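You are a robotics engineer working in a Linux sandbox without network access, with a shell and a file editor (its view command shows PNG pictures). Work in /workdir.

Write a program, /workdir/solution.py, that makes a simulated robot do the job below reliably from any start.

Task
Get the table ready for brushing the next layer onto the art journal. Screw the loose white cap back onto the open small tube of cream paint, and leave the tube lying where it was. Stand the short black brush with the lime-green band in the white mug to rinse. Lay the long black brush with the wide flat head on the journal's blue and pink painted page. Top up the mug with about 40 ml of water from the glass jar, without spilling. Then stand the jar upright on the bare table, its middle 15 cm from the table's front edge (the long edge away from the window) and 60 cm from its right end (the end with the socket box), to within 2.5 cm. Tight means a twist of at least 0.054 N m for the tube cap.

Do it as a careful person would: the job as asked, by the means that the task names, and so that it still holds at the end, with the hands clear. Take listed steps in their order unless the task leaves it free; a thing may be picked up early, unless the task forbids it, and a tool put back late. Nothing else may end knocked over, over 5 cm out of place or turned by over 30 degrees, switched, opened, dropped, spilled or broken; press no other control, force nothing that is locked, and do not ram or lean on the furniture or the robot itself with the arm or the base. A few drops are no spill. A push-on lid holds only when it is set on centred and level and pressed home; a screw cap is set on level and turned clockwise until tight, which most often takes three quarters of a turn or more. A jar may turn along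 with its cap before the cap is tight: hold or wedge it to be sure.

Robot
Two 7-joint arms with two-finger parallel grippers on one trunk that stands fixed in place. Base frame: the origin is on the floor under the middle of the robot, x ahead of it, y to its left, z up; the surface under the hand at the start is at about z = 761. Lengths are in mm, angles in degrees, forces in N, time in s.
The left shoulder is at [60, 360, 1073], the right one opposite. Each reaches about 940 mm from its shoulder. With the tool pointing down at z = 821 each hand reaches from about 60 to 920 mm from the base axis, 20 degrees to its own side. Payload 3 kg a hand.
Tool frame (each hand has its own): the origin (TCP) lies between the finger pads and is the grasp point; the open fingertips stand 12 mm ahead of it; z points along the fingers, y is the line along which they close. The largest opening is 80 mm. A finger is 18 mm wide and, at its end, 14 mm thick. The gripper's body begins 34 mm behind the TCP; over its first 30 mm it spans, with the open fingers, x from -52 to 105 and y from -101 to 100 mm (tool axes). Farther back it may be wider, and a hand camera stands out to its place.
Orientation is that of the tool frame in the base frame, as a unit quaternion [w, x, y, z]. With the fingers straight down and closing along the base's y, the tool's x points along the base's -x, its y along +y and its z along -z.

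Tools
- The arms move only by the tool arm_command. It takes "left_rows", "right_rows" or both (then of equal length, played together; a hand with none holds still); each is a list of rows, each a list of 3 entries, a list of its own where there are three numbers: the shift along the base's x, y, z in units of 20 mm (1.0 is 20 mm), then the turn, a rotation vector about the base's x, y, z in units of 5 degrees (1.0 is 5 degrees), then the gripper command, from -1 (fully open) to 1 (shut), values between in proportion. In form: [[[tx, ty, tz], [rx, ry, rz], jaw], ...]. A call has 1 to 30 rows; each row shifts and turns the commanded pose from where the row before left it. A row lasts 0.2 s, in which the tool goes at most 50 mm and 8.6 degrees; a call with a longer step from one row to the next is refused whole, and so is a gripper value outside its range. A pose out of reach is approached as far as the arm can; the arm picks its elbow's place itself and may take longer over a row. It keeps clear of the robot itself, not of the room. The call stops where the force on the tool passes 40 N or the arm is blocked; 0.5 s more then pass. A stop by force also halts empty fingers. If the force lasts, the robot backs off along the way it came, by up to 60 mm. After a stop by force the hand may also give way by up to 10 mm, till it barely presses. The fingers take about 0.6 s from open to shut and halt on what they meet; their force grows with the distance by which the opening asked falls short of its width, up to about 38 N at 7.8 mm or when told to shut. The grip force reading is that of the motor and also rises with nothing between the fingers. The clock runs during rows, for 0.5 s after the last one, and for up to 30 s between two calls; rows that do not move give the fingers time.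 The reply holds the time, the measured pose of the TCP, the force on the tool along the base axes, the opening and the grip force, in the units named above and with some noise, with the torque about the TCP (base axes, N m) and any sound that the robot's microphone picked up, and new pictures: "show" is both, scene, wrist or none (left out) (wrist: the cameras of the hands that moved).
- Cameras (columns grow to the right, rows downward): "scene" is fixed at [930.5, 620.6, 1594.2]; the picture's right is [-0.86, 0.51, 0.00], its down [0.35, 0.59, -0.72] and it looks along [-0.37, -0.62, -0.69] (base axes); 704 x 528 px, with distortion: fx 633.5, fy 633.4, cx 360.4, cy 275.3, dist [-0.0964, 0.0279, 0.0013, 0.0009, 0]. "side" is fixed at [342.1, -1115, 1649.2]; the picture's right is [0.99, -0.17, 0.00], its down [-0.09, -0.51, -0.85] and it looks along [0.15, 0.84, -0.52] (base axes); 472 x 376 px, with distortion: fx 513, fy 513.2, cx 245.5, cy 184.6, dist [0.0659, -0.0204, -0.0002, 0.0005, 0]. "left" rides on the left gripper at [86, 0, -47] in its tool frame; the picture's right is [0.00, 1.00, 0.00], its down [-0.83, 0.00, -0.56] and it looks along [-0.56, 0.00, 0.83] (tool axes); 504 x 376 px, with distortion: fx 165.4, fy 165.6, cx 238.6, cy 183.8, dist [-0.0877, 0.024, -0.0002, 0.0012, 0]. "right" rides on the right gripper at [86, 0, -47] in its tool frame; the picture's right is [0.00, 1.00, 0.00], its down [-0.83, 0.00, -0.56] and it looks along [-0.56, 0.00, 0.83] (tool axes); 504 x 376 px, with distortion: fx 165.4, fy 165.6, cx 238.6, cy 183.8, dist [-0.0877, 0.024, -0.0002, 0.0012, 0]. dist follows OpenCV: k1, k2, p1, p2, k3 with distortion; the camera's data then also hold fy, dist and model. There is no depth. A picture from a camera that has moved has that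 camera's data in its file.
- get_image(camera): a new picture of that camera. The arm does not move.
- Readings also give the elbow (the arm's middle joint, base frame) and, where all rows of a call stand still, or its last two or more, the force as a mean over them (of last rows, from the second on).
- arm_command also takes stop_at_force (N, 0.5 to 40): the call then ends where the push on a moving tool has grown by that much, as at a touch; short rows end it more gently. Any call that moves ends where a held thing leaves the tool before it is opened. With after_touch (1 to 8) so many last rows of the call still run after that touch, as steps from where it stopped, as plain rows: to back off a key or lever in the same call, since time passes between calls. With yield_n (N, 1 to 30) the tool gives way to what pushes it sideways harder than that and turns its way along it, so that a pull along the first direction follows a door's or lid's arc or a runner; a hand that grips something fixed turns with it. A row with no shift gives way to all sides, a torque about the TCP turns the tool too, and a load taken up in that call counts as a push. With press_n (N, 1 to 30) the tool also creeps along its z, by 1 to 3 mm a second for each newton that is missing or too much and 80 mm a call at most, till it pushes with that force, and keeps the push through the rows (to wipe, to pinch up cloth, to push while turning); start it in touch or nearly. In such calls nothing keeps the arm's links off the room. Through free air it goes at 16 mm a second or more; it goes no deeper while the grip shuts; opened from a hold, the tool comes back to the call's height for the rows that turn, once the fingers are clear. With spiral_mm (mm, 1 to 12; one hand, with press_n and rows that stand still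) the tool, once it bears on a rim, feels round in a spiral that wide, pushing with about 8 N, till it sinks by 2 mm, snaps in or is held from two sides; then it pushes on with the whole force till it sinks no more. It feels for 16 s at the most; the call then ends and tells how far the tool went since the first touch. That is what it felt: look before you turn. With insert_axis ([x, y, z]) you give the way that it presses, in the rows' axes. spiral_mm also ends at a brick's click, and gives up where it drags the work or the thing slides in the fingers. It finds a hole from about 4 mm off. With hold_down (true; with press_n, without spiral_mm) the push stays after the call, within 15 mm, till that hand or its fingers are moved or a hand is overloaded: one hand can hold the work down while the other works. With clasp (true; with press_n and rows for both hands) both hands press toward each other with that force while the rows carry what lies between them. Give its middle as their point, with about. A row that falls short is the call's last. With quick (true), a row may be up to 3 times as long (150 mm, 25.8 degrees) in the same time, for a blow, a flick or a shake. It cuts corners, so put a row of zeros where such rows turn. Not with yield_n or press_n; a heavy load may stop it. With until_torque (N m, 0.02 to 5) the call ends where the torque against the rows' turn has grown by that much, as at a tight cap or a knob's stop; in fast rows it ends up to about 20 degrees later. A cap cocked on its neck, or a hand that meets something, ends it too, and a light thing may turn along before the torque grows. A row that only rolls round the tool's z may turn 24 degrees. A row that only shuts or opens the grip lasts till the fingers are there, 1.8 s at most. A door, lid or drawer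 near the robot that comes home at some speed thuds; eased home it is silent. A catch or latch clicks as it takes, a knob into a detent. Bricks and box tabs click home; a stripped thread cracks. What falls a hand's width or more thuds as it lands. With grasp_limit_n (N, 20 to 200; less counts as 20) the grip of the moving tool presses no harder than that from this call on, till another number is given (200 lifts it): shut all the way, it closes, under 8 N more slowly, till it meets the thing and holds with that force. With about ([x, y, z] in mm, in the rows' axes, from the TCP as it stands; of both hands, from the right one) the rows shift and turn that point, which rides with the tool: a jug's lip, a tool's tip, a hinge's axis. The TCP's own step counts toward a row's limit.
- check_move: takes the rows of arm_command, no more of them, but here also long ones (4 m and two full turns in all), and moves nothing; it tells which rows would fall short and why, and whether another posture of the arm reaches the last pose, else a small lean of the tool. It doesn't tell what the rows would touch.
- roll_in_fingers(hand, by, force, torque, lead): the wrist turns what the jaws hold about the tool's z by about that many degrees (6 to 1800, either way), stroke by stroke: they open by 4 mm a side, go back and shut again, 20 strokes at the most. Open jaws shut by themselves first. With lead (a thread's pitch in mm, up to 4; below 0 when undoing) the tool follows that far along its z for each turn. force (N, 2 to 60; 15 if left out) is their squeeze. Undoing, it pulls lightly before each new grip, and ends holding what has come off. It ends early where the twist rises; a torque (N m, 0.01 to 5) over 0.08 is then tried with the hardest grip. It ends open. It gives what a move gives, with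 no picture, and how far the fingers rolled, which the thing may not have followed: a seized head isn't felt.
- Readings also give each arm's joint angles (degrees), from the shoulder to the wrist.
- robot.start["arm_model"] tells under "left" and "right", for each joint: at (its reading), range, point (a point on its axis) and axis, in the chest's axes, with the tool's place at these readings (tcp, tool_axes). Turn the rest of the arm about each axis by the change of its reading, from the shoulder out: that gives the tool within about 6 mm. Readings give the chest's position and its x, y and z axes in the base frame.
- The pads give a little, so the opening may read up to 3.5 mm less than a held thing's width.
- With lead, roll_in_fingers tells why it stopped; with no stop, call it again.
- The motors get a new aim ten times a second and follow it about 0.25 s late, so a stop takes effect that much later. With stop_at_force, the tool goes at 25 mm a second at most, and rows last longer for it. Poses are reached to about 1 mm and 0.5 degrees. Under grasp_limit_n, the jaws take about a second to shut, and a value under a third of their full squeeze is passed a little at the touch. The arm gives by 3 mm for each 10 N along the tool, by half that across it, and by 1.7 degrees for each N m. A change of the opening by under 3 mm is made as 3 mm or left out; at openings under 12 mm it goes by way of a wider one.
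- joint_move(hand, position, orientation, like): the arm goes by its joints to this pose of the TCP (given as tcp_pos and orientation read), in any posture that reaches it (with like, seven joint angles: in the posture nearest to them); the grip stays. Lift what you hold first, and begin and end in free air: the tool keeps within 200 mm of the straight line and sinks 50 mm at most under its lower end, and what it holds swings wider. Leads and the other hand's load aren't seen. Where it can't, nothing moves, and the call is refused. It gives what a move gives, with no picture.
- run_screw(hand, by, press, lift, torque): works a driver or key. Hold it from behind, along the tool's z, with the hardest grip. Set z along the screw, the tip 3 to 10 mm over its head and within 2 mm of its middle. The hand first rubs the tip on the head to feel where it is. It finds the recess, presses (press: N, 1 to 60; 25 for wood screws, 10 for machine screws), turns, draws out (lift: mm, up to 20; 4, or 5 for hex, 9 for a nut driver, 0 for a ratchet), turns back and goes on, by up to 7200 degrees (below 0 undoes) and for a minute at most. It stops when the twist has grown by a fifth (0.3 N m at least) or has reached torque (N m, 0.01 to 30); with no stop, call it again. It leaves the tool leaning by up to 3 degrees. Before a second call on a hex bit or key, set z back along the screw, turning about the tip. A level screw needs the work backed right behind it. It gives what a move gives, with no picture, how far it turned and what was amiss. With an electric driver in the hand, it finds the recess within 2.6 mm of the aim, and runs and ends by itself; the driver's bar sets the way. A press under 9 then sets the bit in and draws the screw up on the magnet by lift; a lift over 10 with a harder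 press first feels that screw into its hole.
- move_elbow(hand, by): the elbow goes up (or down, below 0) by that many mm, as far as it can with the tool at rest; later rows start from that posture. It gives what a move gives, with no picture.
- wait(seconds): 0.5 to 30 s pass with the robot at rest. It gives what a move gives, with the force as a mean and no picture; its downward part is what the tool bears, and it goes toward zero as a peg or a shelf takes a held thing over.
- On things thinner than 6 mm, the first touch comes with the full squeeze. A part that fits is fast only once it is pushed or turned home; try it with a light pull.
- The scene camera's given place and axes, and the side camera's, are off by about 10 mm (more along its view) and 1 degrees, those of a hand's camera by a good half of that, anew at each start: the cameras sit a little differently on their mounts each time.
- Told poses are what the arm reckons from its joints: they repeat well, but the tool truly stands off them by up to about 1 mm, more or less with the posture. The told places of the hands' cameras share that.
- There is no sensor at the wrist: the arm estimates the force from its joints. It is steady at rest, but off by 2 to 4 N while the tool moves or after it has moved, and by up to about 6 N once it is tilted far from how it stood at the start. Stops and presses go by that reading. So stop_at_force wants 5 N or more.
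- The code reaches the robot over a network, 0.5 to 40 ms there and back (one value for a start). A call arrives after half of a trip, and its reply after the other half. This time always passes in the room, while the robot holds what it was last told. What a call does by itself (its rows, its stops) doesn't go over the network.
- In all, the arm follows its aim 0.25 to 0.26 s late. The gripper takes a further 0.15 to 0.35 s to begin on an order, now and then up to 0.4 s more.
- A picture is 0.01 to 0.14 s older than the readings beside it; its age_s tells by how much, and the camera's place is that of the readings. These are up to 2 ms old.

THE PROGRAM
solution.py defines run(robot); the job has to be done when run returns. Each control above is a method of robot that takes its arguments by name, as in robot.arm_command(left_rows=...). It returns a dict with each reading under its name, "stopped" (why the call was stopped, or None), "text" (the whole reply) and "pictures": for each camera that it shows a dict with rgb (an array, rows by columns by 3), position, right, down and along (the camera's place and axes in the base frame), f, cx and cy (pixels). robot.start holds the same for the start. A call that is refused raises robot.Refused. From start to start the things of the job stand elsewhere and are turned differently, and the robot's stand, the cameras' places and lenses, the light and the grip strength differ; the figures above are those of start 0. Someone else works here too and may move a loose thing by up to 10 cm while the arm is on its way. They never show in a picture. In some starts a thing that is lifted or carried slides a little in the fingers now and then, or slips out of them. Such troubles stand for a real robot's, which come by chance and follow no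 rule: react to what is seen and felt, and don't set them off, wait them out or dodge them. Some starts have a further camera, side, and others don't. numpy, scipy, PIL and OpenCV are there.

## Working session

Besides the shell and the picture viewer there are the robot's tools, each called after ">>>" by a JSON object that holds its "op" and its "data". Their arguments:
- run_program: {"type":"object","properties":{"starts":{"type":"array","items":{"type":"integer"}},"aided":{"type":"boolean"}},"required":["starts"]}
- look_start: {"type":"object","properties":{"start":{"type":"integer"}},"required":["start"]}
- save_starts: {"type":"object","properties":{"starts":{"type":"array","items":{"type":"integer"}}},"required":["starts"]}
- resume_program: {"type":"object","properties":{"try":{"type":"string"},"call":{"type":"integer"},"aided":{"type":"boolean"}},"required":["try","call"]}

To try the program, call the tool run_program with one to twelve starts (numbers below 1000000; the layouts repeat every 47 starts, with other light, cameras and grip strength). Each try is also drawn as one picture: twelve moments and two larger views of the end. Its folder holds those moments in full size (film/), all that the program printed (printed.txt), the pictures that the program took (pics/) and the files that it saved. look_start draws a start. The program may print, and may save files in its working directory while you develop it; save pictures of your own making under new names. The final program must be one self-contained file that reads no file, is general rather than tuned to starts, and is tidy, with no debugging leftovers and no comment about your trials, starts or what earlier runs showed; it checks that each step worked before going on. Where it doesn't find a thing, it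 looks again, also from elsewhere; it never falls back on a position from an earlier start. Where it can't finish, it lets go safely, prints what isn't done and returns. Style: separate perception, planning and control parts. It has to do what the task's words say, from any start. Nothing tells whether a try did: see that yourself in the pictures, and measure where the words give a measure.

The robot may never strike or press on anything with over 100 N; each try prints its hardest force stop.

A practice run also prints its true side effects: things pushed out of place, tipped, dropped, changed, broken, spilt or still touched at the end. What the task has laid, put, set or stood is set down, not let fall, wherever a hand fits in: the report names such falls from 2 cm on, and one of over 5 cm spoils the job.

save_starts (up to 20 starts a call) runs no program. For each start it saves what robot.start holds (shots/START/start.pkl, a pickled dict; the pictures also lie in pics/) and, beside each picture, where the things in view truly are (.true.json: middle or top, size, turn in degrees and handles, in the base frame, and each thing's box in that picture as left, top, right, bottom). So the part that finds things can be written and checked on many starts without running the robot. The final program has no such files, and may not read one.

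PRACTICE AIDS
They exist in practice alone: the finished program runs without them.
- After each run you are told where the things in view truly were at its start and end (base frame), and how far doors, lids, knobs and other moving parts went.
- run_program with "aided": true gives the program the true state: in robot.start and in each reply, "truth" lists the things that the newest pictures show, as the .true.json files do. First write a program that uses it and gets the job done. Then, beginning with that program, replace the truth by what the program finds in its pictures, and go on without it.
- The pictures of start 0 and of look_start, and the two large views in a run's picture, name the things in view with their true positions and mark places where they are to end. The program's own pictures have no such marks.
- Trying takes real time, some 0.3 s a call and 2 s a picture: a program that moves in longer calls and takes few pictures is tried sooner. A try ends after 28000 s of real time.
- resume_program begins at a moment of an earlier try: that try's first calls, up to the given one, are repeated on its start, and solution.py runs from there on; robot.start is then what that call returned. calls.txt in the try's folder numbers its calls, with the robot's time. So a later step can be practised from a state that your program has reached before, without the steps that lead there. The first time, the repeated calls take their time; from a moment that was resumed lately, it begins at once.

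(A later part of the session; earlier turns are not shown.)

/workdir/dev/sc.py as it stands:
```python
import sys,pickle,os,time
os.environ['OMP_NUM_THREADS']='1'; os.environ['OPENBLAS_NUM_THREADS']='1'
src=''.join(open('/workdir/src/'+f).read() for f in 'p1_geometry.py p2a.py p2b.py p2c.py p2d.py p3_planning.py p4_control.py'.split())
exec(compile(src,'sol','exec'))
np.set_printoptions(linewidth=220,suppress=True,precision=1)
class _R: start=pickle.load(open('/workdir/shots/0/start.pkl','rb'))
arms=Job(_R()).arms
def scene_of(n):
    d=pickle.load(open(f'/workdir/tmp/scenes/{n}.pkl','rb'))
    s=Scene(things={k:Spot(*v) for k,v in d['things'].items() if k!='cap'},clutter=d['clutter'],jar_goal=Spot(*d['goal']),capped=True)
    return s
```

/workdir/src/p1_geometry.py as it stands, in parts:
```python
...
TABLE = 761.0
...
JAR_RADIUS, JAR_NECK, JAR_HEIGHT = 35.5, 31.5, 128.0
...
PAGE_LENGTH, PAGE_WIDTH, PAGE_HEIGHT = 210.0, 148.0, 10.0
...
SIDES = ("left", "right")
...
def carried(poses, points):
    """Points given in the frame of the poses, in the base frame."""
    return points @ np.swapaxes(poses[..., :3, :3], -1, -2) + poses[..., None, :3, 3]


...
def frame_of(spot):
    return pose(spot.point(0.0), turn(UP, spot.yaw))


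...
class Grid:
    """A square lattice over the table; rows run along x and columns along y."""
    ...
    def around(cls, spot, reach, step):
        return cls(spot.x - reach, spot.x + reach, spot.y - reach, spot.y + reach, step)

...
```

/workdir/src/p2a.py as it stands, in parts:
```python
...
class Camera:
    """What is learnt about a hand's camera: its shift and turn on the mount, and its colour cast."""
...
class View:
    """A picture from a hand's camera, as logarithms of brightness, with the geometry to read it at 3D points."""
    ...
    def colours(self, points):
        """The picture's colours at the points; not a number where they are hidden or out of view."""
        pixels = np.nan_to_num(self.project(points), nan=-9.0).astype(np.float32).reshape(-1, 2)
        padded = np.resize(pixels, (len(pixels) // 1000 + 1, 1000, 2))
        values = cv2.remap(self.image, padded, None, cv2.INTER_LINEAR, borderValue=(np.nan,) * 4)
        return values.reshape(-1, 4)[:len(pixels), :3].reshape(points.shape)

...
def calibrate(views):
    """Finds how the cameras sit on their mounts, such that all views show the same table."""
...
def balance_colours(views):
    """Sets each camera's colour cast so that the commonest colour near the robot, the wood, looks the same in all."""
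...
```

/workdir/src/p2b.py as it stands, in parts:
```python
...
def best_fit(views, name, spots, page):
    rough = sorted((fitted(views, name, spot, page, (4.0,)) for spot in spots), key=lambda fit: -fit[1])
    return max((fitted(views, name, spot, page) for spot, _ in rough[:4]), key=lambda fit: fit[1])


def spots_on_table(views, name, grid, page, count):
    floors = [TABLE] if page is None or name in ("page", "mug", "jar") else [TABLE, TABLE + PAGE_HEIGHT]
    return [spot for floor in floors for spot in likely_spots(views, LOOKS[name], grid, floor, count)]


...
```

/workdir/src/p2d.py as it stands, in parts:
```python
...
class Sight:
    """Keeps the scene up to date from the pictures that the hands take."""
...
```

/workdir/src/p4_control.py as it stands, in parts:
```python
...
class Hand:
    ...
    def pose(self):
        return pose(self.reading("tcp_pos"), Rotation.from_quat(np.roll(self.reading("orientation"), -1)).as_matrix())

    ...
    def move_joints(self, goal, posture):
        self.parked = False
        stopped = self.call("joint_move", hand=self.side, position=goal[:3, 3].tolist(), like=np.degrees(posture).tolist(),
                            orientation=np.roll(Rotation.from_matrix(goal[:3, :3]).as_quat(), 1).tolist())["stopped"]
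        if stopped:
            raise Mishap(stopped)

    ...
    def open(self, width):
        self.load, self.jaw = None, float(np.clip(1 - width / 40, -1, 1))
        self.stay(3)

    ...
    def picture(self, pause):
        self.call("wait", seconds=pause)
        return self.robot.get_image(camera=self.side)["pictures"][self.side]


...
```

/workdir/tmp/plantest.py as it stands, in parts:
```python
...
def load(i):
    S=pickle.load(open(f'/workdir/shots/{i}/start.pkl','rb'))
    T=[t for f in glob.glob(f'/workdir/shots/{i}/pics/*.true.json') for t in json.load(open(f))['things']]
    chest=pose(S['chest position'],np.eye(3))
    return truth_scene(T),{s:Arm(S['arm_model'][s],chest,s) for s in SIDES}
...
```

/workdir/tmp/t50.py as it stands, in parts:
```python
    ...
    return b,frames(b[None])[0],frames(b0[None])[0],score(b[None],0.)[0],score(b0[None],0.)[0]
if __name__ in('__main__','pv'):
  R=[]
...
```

```bash
cd /workdir && grep -n -A24 "def plan_head_touch" src/p3_planning.py; grep -n -A26 "def plan_laying_on_page" src/p3_planning.py; sed -n 500,640p src/p3_planning.py
```

```text
598:def plan_head_touch(arms, scene):
599-    """Lowers the shut fingers onto the ferrule of the laid long brush, which settles its head flat."""
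600-    brush, relief = scene.things["long brush"], Relief(scene, ["long brush"])
601-    swerve, pitch, roll = combinations(np.arange(0.0, 360, 45), [0.0, 10, 20, 32], [0.0, 180])
602-    axes = tool_axes(brush.yaw + swerve, pitch, roll)
603-    tips = np.array([[x, 0, FINGER_TIP] for x in (-FINGER_HALF_WIDTH, FINGER_HALF_WIDTH)]) @ np.swapaxes(axes, 1, 2)
604-    contact = np.where(pitch[:, None] > 0, tips[np.arange(len(tips)), tips[..., 2].argmin(1)], tips.mean(1))
605-    finals = pose(brush.point(TABLE + PAGE_HEIGHT + 4, BRUSH_LENGTH["long brush"] / 2 - 25) - contact, axes)
606-    cost = pitch / 15 * (1 + 2 * (swerve % 180 > 0))
607-    return cheapest(feasible_routes(Options(arm, descent(arm, finals, shifted(finals, UP * 26)), cost, 0, "final"), relief)
608-                    for arm in arms.values())
609-
610-
611-def leaning_brush(scene, azimuth, lean):
612-    """The tip and the end of the short brush in the mug, with its tip near the wall that it leans away from."""
613-    foot = scene.things["mug"].point(TABLE + MUG_FLOOR + 3) - heading(azimuth) * (MUG_BORE - 13)
614-    axis = heading(azimuth) * np.sin(np.radians(lean))[..., None] + UP * np.cos(np.radians(lean))[..., None]
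615-    return np.stack([foot, foot + axis * BRUSH_LENGTH["short brush"]], -2)
616-
617-
618-def standing_options(arm, scene, held, azimuth_costs):
619-    """Ways to stand the held short brush in the mug; azimuth_costs rates the sides that it may lean to."""
620-    index, lean, spin = combinations(np.arange(len(azimuth_costs)), [31.0, 24, 17, 11], np.arange(0.0, 360, 15))
621-    azimuth = index * 360.0 / len(azimuth_costs)
622-    ends = leaning_brush(scene, azimuth, lean)
590:def plan_laying_on_page(arm, scene, held):
591-    page = scene.things["page"]
592-    slant, flip, aside = combinations([27.0, -27, 15, -15, 0], [0.0, 180], [0.0, -15, 15])
593-    middles = page.point(TABLE + PAGE_HEIGHT) + aside[:, None] * heading(page.yaw + 90)
594-    cost = (27 - np.abs(slant)) / 20 + np.abs(aside) / 10
595-    return next(iter(laying_routes(arm, scene, "long brush", held, middles, page.yaw + slant + flip, cost)), None)
596-
597-
598-def plan_head_touch(arms, scene):
599-    """Lowers the shut fingers onto the ferrule of the laid long brush, which settles its head flat."""
600-    brush, relief = scene.things["long brush"], Relief(scene, ["long brush"])
601-    swerve, pitch, roll = combinations(np.arange(0.0, 360, 45), [0.0, 10, 20, 32], [0.0, 180])
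602-    axes = tool_axes(brush.yaw + swerve, pitch, roll)
603-    tips = np.array([[x, 0, FINGER_TIP] for x in (-FINGER_HALF_WIDTH, FINGER_HALF_WIDTH)]) @ np.swapaxes(axes, 1, 2)
604-    contact = np.where(pitch[:, None] > 0, tips[np.arange(len(tips)), tips[..., 2].argmin(1)], tips.mean(1))
605-    finals = pose(brush.point(TABLE + PAGE_HEIGHT + 4, BRUSH_LENGTH["long brush"] / 2 - 25) - contact, axes)
606-    cost = pitch / 15 * (1 + 2 * (swerve % 180 > 0))
607-    return cheapest(feasible_routes(Options(arm, descent(arm, finals, shifted(finals, UP * 26)), cost, 0, "final"), relief)
608-                    for arm in arms.values())
609-
610-
611-def leaning_brush(scene, azimuth, lean):
612-    """The tip and the end of the short brush in the mug, with its tip near the wall that it leans away from."""
613-    foot = scene.things["mug"].point(TABLE + MUG_FLOOR + 3) - heading(azimuth) * (MUG_BORE - 13)
614-    axis = heading(azimuth) * np.sin(np.radians(lean))[..., None] + UP * np.cos(np.radians(lean))[..., None]
615-    return np.stack([foot, foot + axis * BRUSH_LENGTH["short brush"]], -2)
616-
    blocked = on_page(page, position[:, None] + along[:, None] * brush.along + gaps[:, None] * outward[:, None], 1.0)
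    slack = np.where(blocked & (floor == TABLE), gaps, np.inf).min(1) - FINGER_THICKNESS - radius
    squeeze = (opening / 2 - radius - 0.45 * slack).clip(0, opening / 2 - radius + 0.5)
    return pose(position - outward * squeeze[:, None], turn(UP, skew) @ axes), held, outward * (squeeze > 2)[:, None]


def brush_opening(skew):
    return 22.0 + 0.4 * abs(skew)


def shove_by_turning(relief, grips, held, skew):
    """How far a brush may push something aside as a skewed pinch turns it."""
    rod = carried(grips, rod_points(held))
    travel = np.linalg.norm(rod - grips[:, None, :3, 3], axis=-1) * abs(np.radians(skew))
    return (travel * (relief.grown[1][relief.GRID.cells(rod)] > TABLE + 2 * PAGE_HEIGHT)).max(1)


def misses_near(scene, grips, skew):
    """How often a pinch like each of these has failed."""
    places = np.reshape([place for place, its_skew in scene.missed_pinches if its_skew == skew], (-1, 3))
    return (np.linalg.norm(grips[:, None, :3, 3] - places, axis=-1) < 22).sum(1)


def brush_grip_options(arm, scene, relief, name, from_tip, cost_of, skew):
    shape = np.stack(combinations(from_tip, [0.0, -12, 12, -22, 22, -30, 30, -37, 37, -44, 44], [0.0, 180],
                                  np.array([0.0, -1.3, 1.3]) * BRUSH_RADIUS[name], [skew]), -1)
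    grips, held, _ = brush_grip(scene, name, shape)
    riding_up = (np.abs(shape[:, 1]) > 15) * ((np.abs(shape[:, 1]) + abs(skew) - 60).clip(0) / 15) ** 2
    cost = cost_of(shape[:, 0]) + (shape[:, 1] / 25) ** 2 + np.abs(shape[:, 3]) / 4 + (skew / 20) ** 2 + riding_up
    misses = misses_near(scene, grips, skew)
    cost += shove_by_turning(relief, grips, held, skew) / 8 + 6 * misses
    by_corners = (shape[:, 1] != 0) & (shape[:, 0] > BRUSH_LENGTH[name] - 45)
    return Options(arm, descent(arm, grips, shifted(grips, UP * 40)), cost, brush_opening(skew), "final",
                   notes={"held": held, "shape": shape, "skew": shape[:, 4], "misses": misses, "by corners": by_corners})


def rod_points(ends):
    return ends[..., :1, :] + np.linspace(0, 1, 24)[:, None] * (ends[..., 1:, :] - ends[..., :1, :])


def brush_hull(name, held):
    """Points round a held brush, in the tool frame."""
    return (rod_points(held)[:, None] + points_at(0, [-2.6, 2.6], [-1.6, 1.6]) * BRUSH_RADIUS[name]).reshape(-1, 3)


def laying_routes(arm, scene, name, held, middles, yaws, cost):
    """Ways to lay a held brush level with its middle at one of the given points, the best first."""
    along = unit(held[0] - held[1])
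    across = unit(np.array([0.0, 1, 0]) - along * along[1])
    normal = np.cross(along, across)
    sign = -np.sign(normal[2])
    axes = turn(UP, yaws) @ np.stack([along, across * sign, normal * sign])
    finals = pose(middles + UP * BRUSH_RADIUS[name] - axes @ held.mean(0), axes)
    lowest = carried(finals, finger_points(10))[..., 2].min(1)
    finals = shifted(finals, UP * (middles[:, 2] + 0.8 - lowest).clip(0)[:, None])
    options = Options(arm, descent(arm, finals, shifted(finals, UP * 40)), cost, 24, "final",
                      np.tile(rod_points(held), (len(cost), 1, 1)), ("entry", "above", "near", "final"),
                      {"middle": middles, "yaw": yaws})
    return sorted(feasible_routes(options, Relief(scene, [name])), key=cost_with_load)


def laid_spot(route):
    return Spot(*route.notes["middle"][:2], route.notes["yaw"])


def aside_routes(arm, scene, name, held):
    """Ways to lay a brush on the bare table near the robot, where it is easy to take again."""
    yaw, x, y = combinations([0.0, 30, -30, 60, -60, 90, -90], [40.0, 0], [0.0, 60, -60, -120])
    middles = scene.jar_goal.point(TABLE) + np.stack([x, y, 0 * x], -1)
    footprints = middles[:, None] + np.linspace(-125, 125, 14)[:, None] * heading(yaw)[:, None]
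    cost = np.where(Relief(scene, [name]).is_free(footprints), np.abs(yaw) / 90 + np.abs(y) / 100, np.inf)
    return laying_routes(arm, scene, name, held, middles, yaw, cost)


def plan_laying_aside(arm, scene, name, held):
    return next(iter(aside_routes(arm, scene, name, held)), None)


def plan_regrip(arms, side, scene, held, azimuth_costs):
    """Lays the short brush aside, if possible where it can then be taken well for standing it in the mug."""
    routes, tried = aside_routes(arms[side], scene, "short brush", held), []
    for route in routes:
        if laid_spot(route) not in tried and len(tried) < 20:
            tried.append(laid_spot(route))
            grip = plan_short_brush_grip(arms, replace(scene, things=scene.things | {"short brush": tried[-1]}), azimuth_costs)
            if grip and grip.cost < 10 and not grip.notes["misses"]:
                return route
    return next(iter(routes), None)


def plan_laying_on_page(arm, scene, held):
    page = scene.things["page"]
    slant, flip, aside = combinations([27.0, -27, 15, -15, 0], [0.0, 180], [0.0, -15, 15])
    middles = page.point(TABLE + PAGE_HEIGHT) + aside[:, None] * heading(page.yaw + 90)
    cost = (27 - np.abs(slant)) / 20 + np.abs(aside) / 10
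    return next(iter(laying_routes(arm, scene, "long brush", held, middles, page.yaw + slant + flip, cost)), None)


def plan_head_touch(arms, scene):
    """Lowers the shut fingers onto the ferrule of the laid long brush, which settles its head flat."""
    brush, relief = scene.things["long brush"], Relief(scene, ["long brush"])
    swerve, pitch, roll = combinations(np.arange(0.0, 360, 45), [0.0, 10, 20, 32], [0.0, 180])
    axes = tool_axes(brush.yaw + swerve, pitch, roll)
    tips = np.array([[x, 0, FINGER_TIP] for x in (-FINGER_HALF_WIDTH, FINGER_HALF_WIDTH)]) @ np.swapaxes(axes, 1, 2)
    contact = np.where(pitch[:, None] > 0, tips[np.arange(len(tips)), tips[..., 2].argmin(1)], tips.mean(1))
    finals = pose(brush.point(TABLE + PAGE_HEIGHT + 4, BRUSH_LENGTH["long brush"] / 2 - 25) - contact, axes)
    cost = pitch / 15 * (1 + 2 * (swerve % 180 > 0))
    return cheapest(feasible_routes(Options(arm, descent(arm, finals, shifted(finals, UP * 26)), cost, 0, "final"), relief)
                    for arm in arms.values())


def leaning_brush(scene, azimuth, lean):
    """The tip and the end of the short brush in the mug, with its tip near the wall that it leans away from."""
    foot = scene.things["mug"].point(TABLE + MUG_FLOOR + 3) - heading(azimuth) * (MUG_BORE - 13)
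    axis = heading(azimuth) * np.sin(np.radians(lean))[..., None] + UP * np.cos(np.radians(lean))[..., None]
    return np.stack([foot, foot + axis * BRUSH_LENGTH["short brush"]], -2)


def standing_options(arm, scene, held, azimuth_costs):
    """Ways to stand the held short brush in the mug; azimuth_costs rates the sides that it may lean to."""
    index, lean, spin = combinations(np.arange(len(azimuth_costs)), [31.0, 24, 17, 11], np.arange(0.0, 360, 15))
    azimuth = index * 360.0 / len(azimuth_costs)
    ends = leaning_brush(scene, azimuth, lean)
    down, along = unit(ends[:, 0] - ends[:, 1]), unit(held[0] - held[1])
    across = unit(np.array([0.0, 1, 0]) - along * along[1])
    level = np.einsum("nij,nj->ni", turn(down, spin), heading(azimuth + 90))
    axes = np.stack([down, level, np.cross(down, level)], -1) @ np.stack([along, across, np.cross(along, across)])
    finals = pose(ends[:, 0] - axes @ held[0], axes)
    centred = scene.things["mug"].point(TABLE + MUG_HEIGHT + 20) - ends[:, 0]
    near, clear = shifted(finals, centred), shifted(finals, -32 * axes[..., 2])
    inward = axes[..., 1] * np.sign(((arm.shoulder - ends[:, 1]) * axes[..., 1]).sum(1, keepdims=True))
    poses = {"entry": overhead(arm, near, TABLE + TRAVEL_HEIGHT + 30), "near": near, "final": finals,
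             "clear": clear, "away": shifted(clear, UP * 90), "aside": shifted(clear, UP * 100 + inward * [80, 80, 0])}
    cost = azimuth_costs[index] + (31 - lean) / 10 + np.where(axes[:, 2, 2] > -0.1, np.inf, 1.5 * (1 + axes[:, 2, 2]))
    return Options(arm, poses, cost, 30, "final", np.tile(rod_points(held), (len(cost), 1, 1)), ("entry", "near"),
                   {"ends": ends, "azimuth": azimuth, "lean": lean})


def plan_standing(arm, scene, held, azimuth_costs, relief=None):
    relief = relief or Relief(scene, ["short brush"])
    return cheapest([feasible_routes(standing_options(arm, scene, held, azimuth_costs), relief)])
```

```bash
cd /workdir && for s in 159 160 161; do ls runs/059_start$s/pics | grep png | sort -n | tr '\n' ' ' | sed 's/.png//g'; echo; done
```

```text
000_left 000_right 000_scene 000_side 007_left 010_left 014_left 017_left 024_left 033_right 036_right 040_right 043_right 047_right 053_right 060_right 064_right 067_right 080_left 083_left 087_left 101_right 104_right 108_right 128_left 135_right 138_right 142_right 147_right 153_right 156_right 159_right 166_right 169_right 175_right 178_right 181_right 186_right 192_right 195_right 198_right 207_right 218_left 225_right 228_right 231_right 234_right 237_right 240_right 247_right 250_right 253_right 262_right 266_right 269_right 278_right 285_right 288_right 295_left 298_left 301_left 304_left 307_left 310_left 
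000_left 000_right 000_scene 000_side 007_left 011_left 014_left 018_left 024_left 033_right 036_right 040_right 043_right 047_right 053_right 060_right 064_right 067_right 080_left 083_left 087_left 101_right 104_right 108_right 128_left 136_right 139_right 142_right 148_right 153_right 157_right 160_right 166_right 170_right 177_left 180_left 183_left 189_left 200_left 203_left 206_left 209_left 215_left 222_right 225_right 228_right 232_right 235_right 240_right 247_left 250_left 253_left 259_left 264_left 267_left 270_left 279_left 288_left 295_right 298_right 301_right 304_right 307_right 310_right 317_right 320_right 323_right 331_right 335_right 339_right 347_right 354_right 357_right 364_left 367_left 370_left 373_left 376_left 379_left 
000_left 000_right 000_scene 000_side 007_left 010_left 014_left 017_left 024_left 033_right 036_right 040_right 043_right 047_right 053_right 060_right 064_right 067_right 080_left 083_left 087_left 101_right 104_right 108_right 128_left 136_right 139_right 142_right 147_right 161_right 168_left 171_left 174_left 180_left 190_left 193_left 196_left 199_left 205_left 212_right 215_right 219_right 222_right 225_right 230_right 237_left 240_left 243_left 249_left 254_left 257_left 260_left 267_left 270_left 277_right 280_right 283_right 288_right 294_right 297_right 300_right 308_right 319_left 324_left 327_left 330_left 333_left 336_left 340_left 346_left 349_left 352_left 361_left 365_left 368_left 376_left 384_left 387_left 392_left 395_left 398_left 401_left 404_left 407_left 
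```

```bash
cd /workdir && cat > tmp/mont.py <<'E'
import cv2,numpy as np,sys
out=sys.argv[1]; ims=[]; d=None
for n in sys.argv[2:]:
    if n.startswith('runs/'): d=n; continue
    im=cv2.imread(f'{d}/pics/{n}.png'); cv2.putText(im,d.split('start')[-1]+' '+n,(5,22),0,0.7,(0,255,255),2); ims.append(im)
while len(ims)%3: ims.append(ims[0]*0)
cv2.imwrite(out,np.vstack([np.hstack(ims[i:i+3]) for i in range(0,len(ims),3)]))
E
python tmp/mont.py tmp/m.png runs/059_start159 181_right 186_right 198_right 207_right 218_left  225_right runs/059_start160 253_left 259_left 270_left 279_left 288_left 295_right; for s in 159 160; do awk '{printf "%s:%s:%s  ", $1,$2,$4} END{print ""}' runs/059_start$s/calls.txt | sed 's/arm_command/A/g;s/get_image/I/g;s/joint_move/J/g' | tr -s ' ' | cut -d' ' -f160-265; done
```

```text
160:333.4:A 161:338.8:J 162:339.8:wait 163:339.9:I 164:341.9:A 165:343.0:wait 166:343.0:I 167:344.5:A 168:345.5:wait 169:345.6:I 170:346.3:A 171:348.4:A 172:351.3:A 173:352.7:A 174:354.2:A 175:355.9:A 176:356.9:wait 177:356.9:I 178:359.6:A 179:362.4:J 180:365.3:J 181:369.2:A 182:371.8:A 183:372.7:A 184:375.9:A 185:378.0:A 186:379.1:wait 187:379.1:I 188:381.7:A 189:384.6:J 190:389.2:J 191:391.1:A 192:392.2:wait 193:392.2:I 194:393.7:A 195:394.8:wait 196:394.8:I 197:395.8:A 198:396.8:wait 199:396.8:I 200:397.6:A 201:399.1:wait 202:399.1:I 203:399.9:A 204:401.4:wait 205:401.4:I 206:402.3:A 207:403.8:wait 208:403.8:I 209:405.5:A 210:413.5:A 211:420.2:J 212:421.3:A 213:422.4:wait 214:422.4:I 215:424.1:A 216:425.1:wait 217:425.2:I 218:426.7:A 219:427.7:wait 220:427.8:I 221:428.7:A 222:431.3:A 223:433.2:A 224:434.9:A 225:436.0:A 226:437.8:A 227:438.8:wait 228:438.8:I 229:440.8:A 230:443.2:A 231:444.2:wait 232:444.3:I 233:448.8:A 234:449.8:wait 235:449.9:I 236:449.9:check_move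 237:453.2:A 238:456.7:A 239:459.0:A 240:466.0:A 241:466.7:A 242:467.7:wait 243:467.8:I 244:468.7:A 245:469.7:A 246:472.4:A 247:473.7:A 248:475.6:A 249:476.6:wait 250:476.7:I 251:478.2:A 252:479.2:wait 253:479.2:I 254:481.6:A 255:483.9:J 256:486.8:J 257:488.7:A 258:489.7:wait 259:489.8:I 260:491.3:A 261:492.3:wait 262:492.3:I 263:493.4:A 264:494.5:wait 265:494.5:I
160:346.6:A 161:349.6:A 162:352.5:J 163:354.5:wait 164:355.5:A 165:357.8:J 166:359.7:A 167:360.7:A 168:361.7:wait 169:361.7:I 170:363.9:A 171:364.9:wait 172:364.9:I 173:367.1:A 174:368.1:wait 175:368.1:I 176:370.6:A 177:371.6:wait 178:371.6:I 179:372.8:A 180:378.1:J 181:379.6:A 182:380.6:wait 183:380.6:I 184:382.5:A 185:386.6:J 186:388.9:J 187:390.6:A 188:391.5:A 189:392.5:wait 190:392.6:I 191:395.7:A 192:396.7:wait 193:396.8:I 194:399.3:A 195:400.3:wait 196:400.3:I 197:403.1:A 198:404.1:wait 199:404.1:I 200:406.1:A 201:407.1:wait 202:407.1:I 203:408.9:A 204:412.5:J 205:414.1:A 206:415.1:wait 207:415.1:I 208:446.8:A 209:451.3:J 210:454.1:J 211:457.2:A 212:458.2:wait 213:458.2:I 214:460.4:A 215:461.4:wait 216:461.4:I 217:462.6:A 218:463.6:wait 219:463.6:I 220:465.4:A 221:468.6:A 222:470.5:A 223:471.5:wait 224:471.6:I 225:473.3:A 226:476.3:A 227:480.3:J 228:481.3:wait 229:481.3:I 230:483.1:A 231:484.1:wait 232:484.1:I 233:485.1:A 234:486.1:wait 235:486.1:I 236:486.9:A 237:489.0:A 238:491.9:A 239:493.5:A 240:494.4:A 241:495.4:A 242:496.4:wait 243:496.4:I 244:498.8:A 245:499.9:J 246:501.7:A 247:504.2:A 248:505.1:A 249:508.9:A 250:511.1:A 251:512.1:wait 252:512.1:I 253:514.9:A 254:518.7:J 255:522.6:J 256:523.7:A 257:524.7:wait 258:524.8:I 259:526.5:A 260:527.5:wait 261:527.6:I 262:528.6:A 263:529.6:wait 264:529.7:I 265:530.4:A
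```

View /workdir/tmp/m.png

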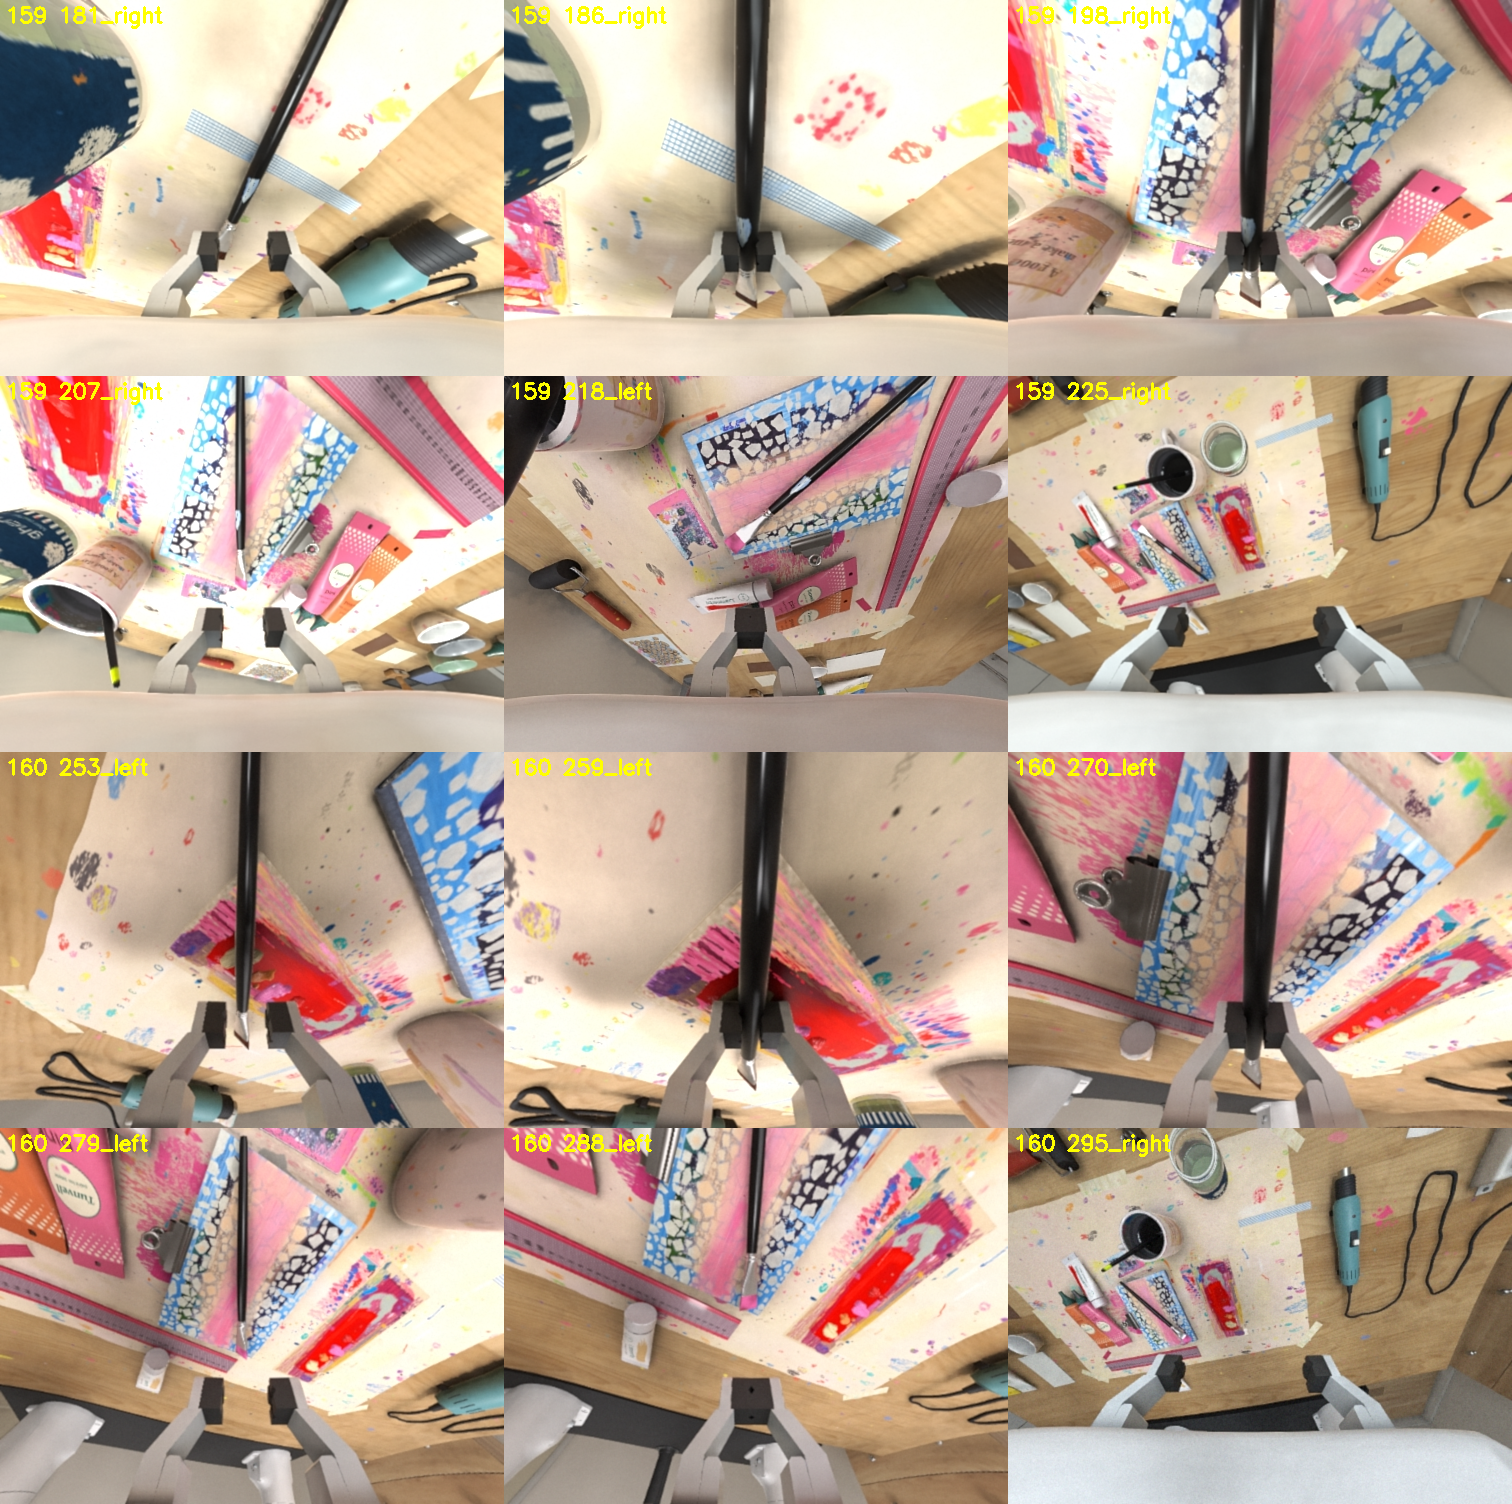

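```bash
cd /workdir && cat runs/059_start159/pics/218_left.json | head -40; cat tmp/pour_from_pics.py; cat build.sh; ls runs | tail -60 | tr '\n' ' '
```

```text
{"position": [770.2, -18.8, 949.6], "right": [-0.9589, 0.2837, 0.0032], "down": [0.2366, 0.7937, 0.5605], "along": [0.1565, 0.5382, -0.8281], "f": 165.4, "cx": 238.6, "cy": 183.8, "fy": 165.6, "dist": [-0.0877, 0.024, -0.0002, 0.0012, 0], "model": "radial", "age_s": 0.044}exec(open('/workdir/dev/sc.py').read())
import json,glob
from PIL import Image
MOUNT=pose([86,0,-47],Rotation.from_matrix(np.transpose([[0,1,0],[-0.8271,0,-0.5621],[-0.5621,0,0.8271]])).as_matrix())
for d in sys.argv[1:]:
    cams={s:Camera() for s in SIDES}; P=[]
    for f in sorted(glob.glob(d+'/pics/*.json'),key=lambda f:int(os.path.basename(f).split('_')[0])):
        n,side=os.path.basename(f)[:-5].split('_')[:2]
        if side in SIDES and int(n)>0: P.append((int(n),side,json.load(open(f)),f))
    def view(p):
        j=p[2]|{'rgb':np.array(Image.open(p[3][:-5]+'.png').convert('RGB'))}
        told=pose(j['position'],Rotation.from_matrix(np.transpose([j['right'],j['down'],j['along']])).as_matrix())
        return View(cams[p[1]],j,told@np.linalg.inv(MOUNT),80.)
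    k=[i for i,p in enumerate(P) if p[0]<=48]
    vs=[view(P[i]) for i in k]; calibrate(vs); balance_colours(vs)
    vols=[]
    for i in range(len(P)-2):
        z=[P[i+j][2]['position'][2] for j in range(3)]
        if abs(z[2]-(TABLE+JAR_HEIGHT+55))<3 and abs(z[0]-z[2]-10)<2.5 and abs(z[1]-z[2]-5)<2:
            L=[]
            for j in range(3):
                v=view(P[i+j]); c=P[i+2][2]['position']
                L.append(water_level(v,fitted([v],'jar',Spot(c[0],c[1]),None)[0]))
            L=[l for l in L if l]
            vols.append(round(float(jar_volume(0.0,np.median(L))),1) if L else None)
    print(os.path.basename(d),vols,'poured',round(vols[0]-vols[-1],1) if None not in vols else None,flush=True)
#!/bin/bash
cd /workdir
PARTS="src/p1_geometry.py src/p2a.py src/p2b.py src/p2c.py src/p2d.py src/p3_planning.py src/p4_control.py"
case $1 in
 dev) cat $PARTS dev/hooks.py $2 > solution.py;;
 final) cat $PARTS > solution.py;;
esac
python -m py_compile solution.py && wc -l solution.py
045_start153 046_start196 046_start199 046_start200 047_start34 047_start35 047_start36 047_start37 047_start38 047_start39 047_start40 047_start41 047_start42 047_start43 047_start44 047_start45 048_start35 048_start36 048_start37 049_start36 050_start36 051_start36 052_start36 053_start35 054_start37 055_start37 056_start0 056_start2 057_start128 057_start129 057_start130 057_start131 057_start132 057_start133 057_start134 057_start135 057_start136 057_start137 057_start138 057_start139 058_start102 058_start104 058_start128 058_start138 058_start37 058_start40 058_start56 058_start75 059_start154 059_start155 059_start156 059_start158 059_start159 059_start160 059_start161 059_start162 059_start163 059_start164 059_start165 059_start46 
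```

```bash
cd /workdir && cat > tmp/heads.py <<'E'
exec(open('/workdir/dev/sc.py').read())
import json,glob
from PIL import Image
MOUNT=pose([86,0,-47],Rotation.from_matrix(np.transpose([[0,1,0],[-0.8271,0,-0.5621],[-0.5621,0,0.8271]])).as_matrix())
def load(d):
    cams={s:Camera() for s in SIDES}; P=[]
    for f in sorted(glob.glob(d+'/pics/*.json'),key=lambda f:int(os.path.basename(f).split('_')[0])):
        n,side=os.path.basename(f)[:-5].split('_')[:2]
        if side in SIDES and int(n)>0 and not f.endswith('true.json'): P.append((int(n),side,json.load(open(f)),f))
    def view(p,opening=80.):
        j=p[2]|{'rgb':np.array(Image.open(p[3][:-5]+'.png').convert('RGB'))}
        told=pose(j['position'],Rotation.from_matrix(np.transpose([j['right'],j['down'],j['along']])).as_matrix())
        return View(cams[p[1]],j,told@np.linalg.inv(MOUNT),opening)
    k=[i for i,p in enumerate(P) if p[0]<=48]
    vs=[view(P[i]) for i in k]; calibrate(vs); balance_colours(vs)
    return P,view,vs
if __name__=='__main__':
  import pickle
  from multiprocessing import Pool
  def one(d):
    P,view,vs=load(d)
    page=best_fit(vs,'page',spots_on_table(vs,'page',Sight.WORK_AREA,None,8),None)[0]
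    z=[p[2]['position'][2] for p in P]
    i=next(i for i in range(len(P)-2) if abs(z[i+2]-(TABLE+JAR_HEIGHT+55))<3 and abs(z[i]-z[i+2]-10)<2.5 and abs(z[i+1]-z[i+2]-5)<2)
    a,b=view(P[i-5],24),view(P[i-4],0)
    out=[]
    for v in (a,b):
        spot,s=best_fit([v],'long brush',spots_on_table([v],'long brush',Grid.around(page,180,1.5),page,4),page)
        out.append((v,spot,s))
    return d,page,out,P[i-5][3],P[i-4][3]
  with Pool(4) as p: R=p.map(one,sys.argv[2:])
  pickle.dump(R,open(sys.argv[1]+'.pkl','wb'))
  tiles=[]
  for d,page,out,fa,fb in R:
    row=[]
    for v,spot,s in out:
        pts=np.stack(np.meshgrid(np.arange(40,130,0.5),np.arange(-22,22,0.5),[6.+TABLE+PAGE_HEIGHT],indexing='ij'),-1)[:,:,0]
        c=v.colours(carried(frame_of(spot),pts.reshape(-1,3)).reshape(pts.shape))
        im=np.nan_to_num(np.exp(c)-12).clip(0,255).astype(np.uint8)[...,::-1].copy()
        row.append(im)
    t=np.hstack(row+[np.zeros((len(im),8,3),np.uint8)]); cv2.putText(t,d.split('/')[-1].replace('start',''),(2,14),0,0.5,(0,255,255),2); tiles.append(t)
  while len(tiles)%8: tiles.append(tiles[0]*0)
  cv2.imwrite(sys.argv[1]+'.png',np.vstack([np.hstack(tiles[i:i+8]) for i in range(0,len(tiles),8)]))
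E
cat dev/sc.py; nproc; time python tmp/heads.py tmp/heads runs/059_start1* runs/057_* runs/058_* runs/047_* 2>&1 | tail
```

```text
import sys,pickle,os,time
os.environ['OMP_NUM_THREADS']='1'; os.environ['OPENBLAS_NUM_THREADS']='1'
src=''.join(open('/workdir/src/'+f).read() for f in 'p1_geometry.py p2a.py p2b.py p2c.py p2d.py p3_planning.py p4_control.py'.split())
exec(compile(src,'sol','exec'))
np.set_printoptions(linewidth=220,suppress=True,precision=1)
class _R: start=pickle.load(open('/workdir/shots/0/start.pkl','rb'))
arms=Job(_R()).arms
def scene_of(n):
    d=pickle.load(open(f'/workdir/tmp/scenes/{n}.pkl','rb'))
    s=Scene(things={k:Spot(*v) for k,v in d['things'].items() if k!='cap'},clutter=d['clutter'],jar_goal=Spot(*d['goal']),capped=True)
    return s
2
real	3m47.330s
user	7m3.511s
sys	0m4.099s
```

View /workdir/tmp/heads.png

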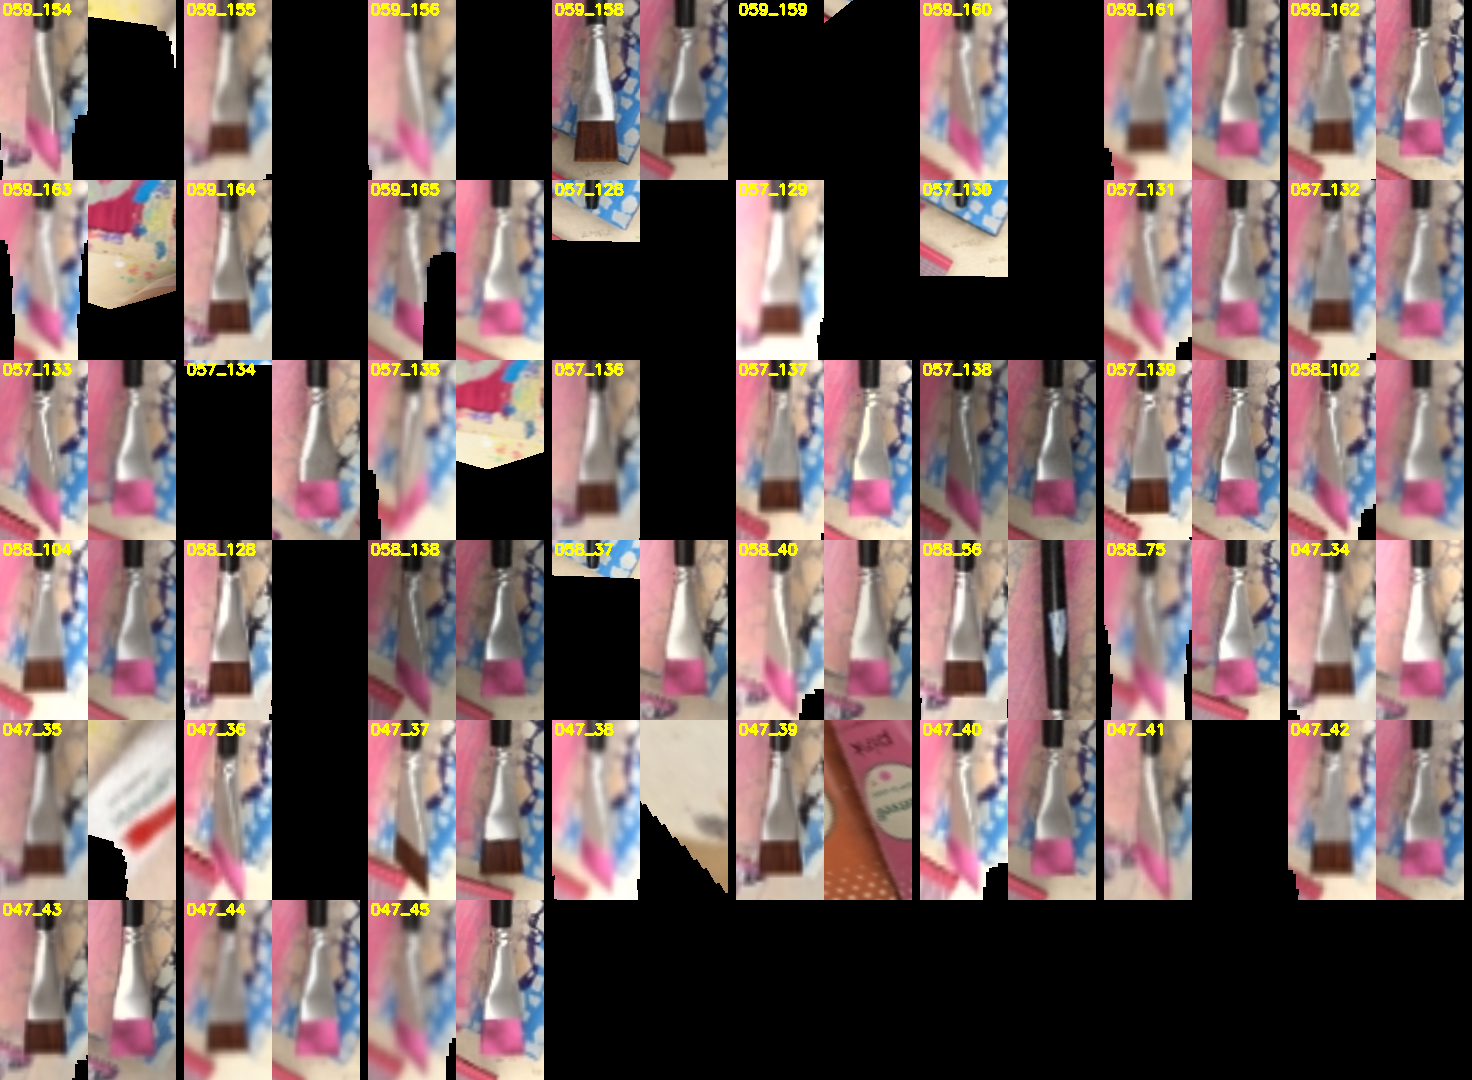

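```bash
cd /workdir && cat > tmp/h2.py <<'E'
import cv2,numpy as np
T=[]
def crop(f,x,y,r=45,s=5):
    im=cv2.imread(f); c=im[max(0,y-r):y+r,max(0,x-r):x+r]; c=cv2.resize(c,(2*r*s,2*r*s),interpolation=cv2.INTER_CUBIC); c=cv2.resize(c,(450,450)); cv2.putText(c,f.split('start')[-1],(3,20),0,0.6,(0,255,255),2); T.append(c)
crop('runs/059_start159/pics/207_right.png',242,190,40)
crop('runs/059_start159/pics/218_left.png',250,150,40)
crop('runs/059_start159/pics/198_right.png',245,280,40)
crop('runs/059_start160/pics/279_left.png',242,210,40)
crop('runs/059_start160/pics/288_left.png',246,150,40)
crop('runs/059_start160/pics/270_left.png',245,310,40)
cv2.imwrite('tmp/m.png',np.vstack([np.hstack(T[:3]),np.hstack(T[3:])]))
E
python tmp/h2.py; grep -rn "flat" dev/*.py | head; ls dev tmp | head -150 | tr '\n' ' '
```

```text
dev/hooks.py:6:WATCH=('small cream paint tube','lime-banded brush','wide flat brush','rinsing mug','water jar','art journal','cap')
dev/truthscene.py:7:        elif n in('lime-banded brush','wide flat brush'):
dev: base.py cam.py grab.py hooks.py kin.py pv.py replay.py sc.py stub.py truthscene.py x_caponly.py x_probe.py x_rim.py x_swing.py  tmp: Z.pkl a.txt b.txt c1.py c2.py c3.py cal_15_5.pkl cal_17_11.pkl cal_17_16.pkl cal_17_30.pkl cal_22_16.pkl cal_22_30.pkl cal_23_47.pkl cal_23_49.pkl cal_23_54.pkl cal_23_56.pkl cal_23_60.pkl cal_23_66.pkl cal_24_0.pkl cal_24_49.pkl cal_24_7.pkl cal_25_11.pkl cal_25_49.pkl cal_25_5.pkl cal_25_58.pkl cal_25_63.pkl cal_25_7.pkl cal_27_0.pkl cal_27_48.pkl cal_27_50.pkl cal_27_51.pkl cal_27_53.pkl cal_27_55.pkl cal_27_59.pkl cal_28_0.pkl cal_28_11.pkl cal_28_49.pkl cal_28_50.pkl cal_28_53.pkl cal_28_55.pkl cal_29_0.pkl cal_29_100.pkl cal_29_102.pkl cal_29_58.pkl cal_29_96.pkl cal_29_97.pkl cal_30_0.pkl cal_30_1.pkl cal_30_2.pkl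 cal_30_3.pkl cal_30_4.pkl cal_30_5.pkl cal_30_6.pkl cal_30_8.pkl cal_31_10.pkl cal_31_11.pkl cal_31_12.pkl cal_31_13.pkl cal_31_14.pkl cal_31_15.pkl cal_31_16.pkl cal_31_17.pkl cal_31_5.pkl cal_31_9.pkl cal_32_11.pkl cal_32_18.pkl cal_32_19.pkl cal_32_20.pkl cal_32_21.pkl cal_32_22.pkl cal_32_23.pkl cal_32_24.pkl cal_32_25.pkl cal_32_26.pkl cal_32_27.pkl cal_32_7.pkl cal_33_28.pkl cal_33_29.pkl cal_33_30.pkl cal_33_31.pkl cal_33_32.pkl cal_33_33.pkl cal_33_53.pkl cal_33_54.pkl cal_33_55.pkl cal_33_56.pkl cal_33_66.pkl cal_33_68.pkl cal_34_47.pkl cal_34_48.pkl cal_34_49.pkl cal_34_50.pkl cal_34_51.pkl cal_34_52.pkl cal_34_57.pkl cal_34_58.pkl cal_35_59.pkl cal_35_60.pkl cal_35_61.pkl cal_35_62.pkl cal_35_63.pkl cal_35_64.pkl cal_37_70.pkl cal_37_71.pkl cal_37_72.pkl cal_37_73.pkl cal_37_74.pkl cal_37_75.pkl cal_37_76.pkl cal_37_77.pkl cal_37_78.pkl cal_37_79.pkl cal_37_80.pkl cal_37_94.pkl cal_39_102.pkl cal_39_110.pkl cal_39_124.pkl cal_39_171.pkl cal_39_96.pkl cal_39_98.pkl capfalls.py cl0.png cl1.png dbg1.py e.py e1.png e1.py e2.png ed.py ends.py exp_pour.py exp_rake.py exp_spill.py 
```

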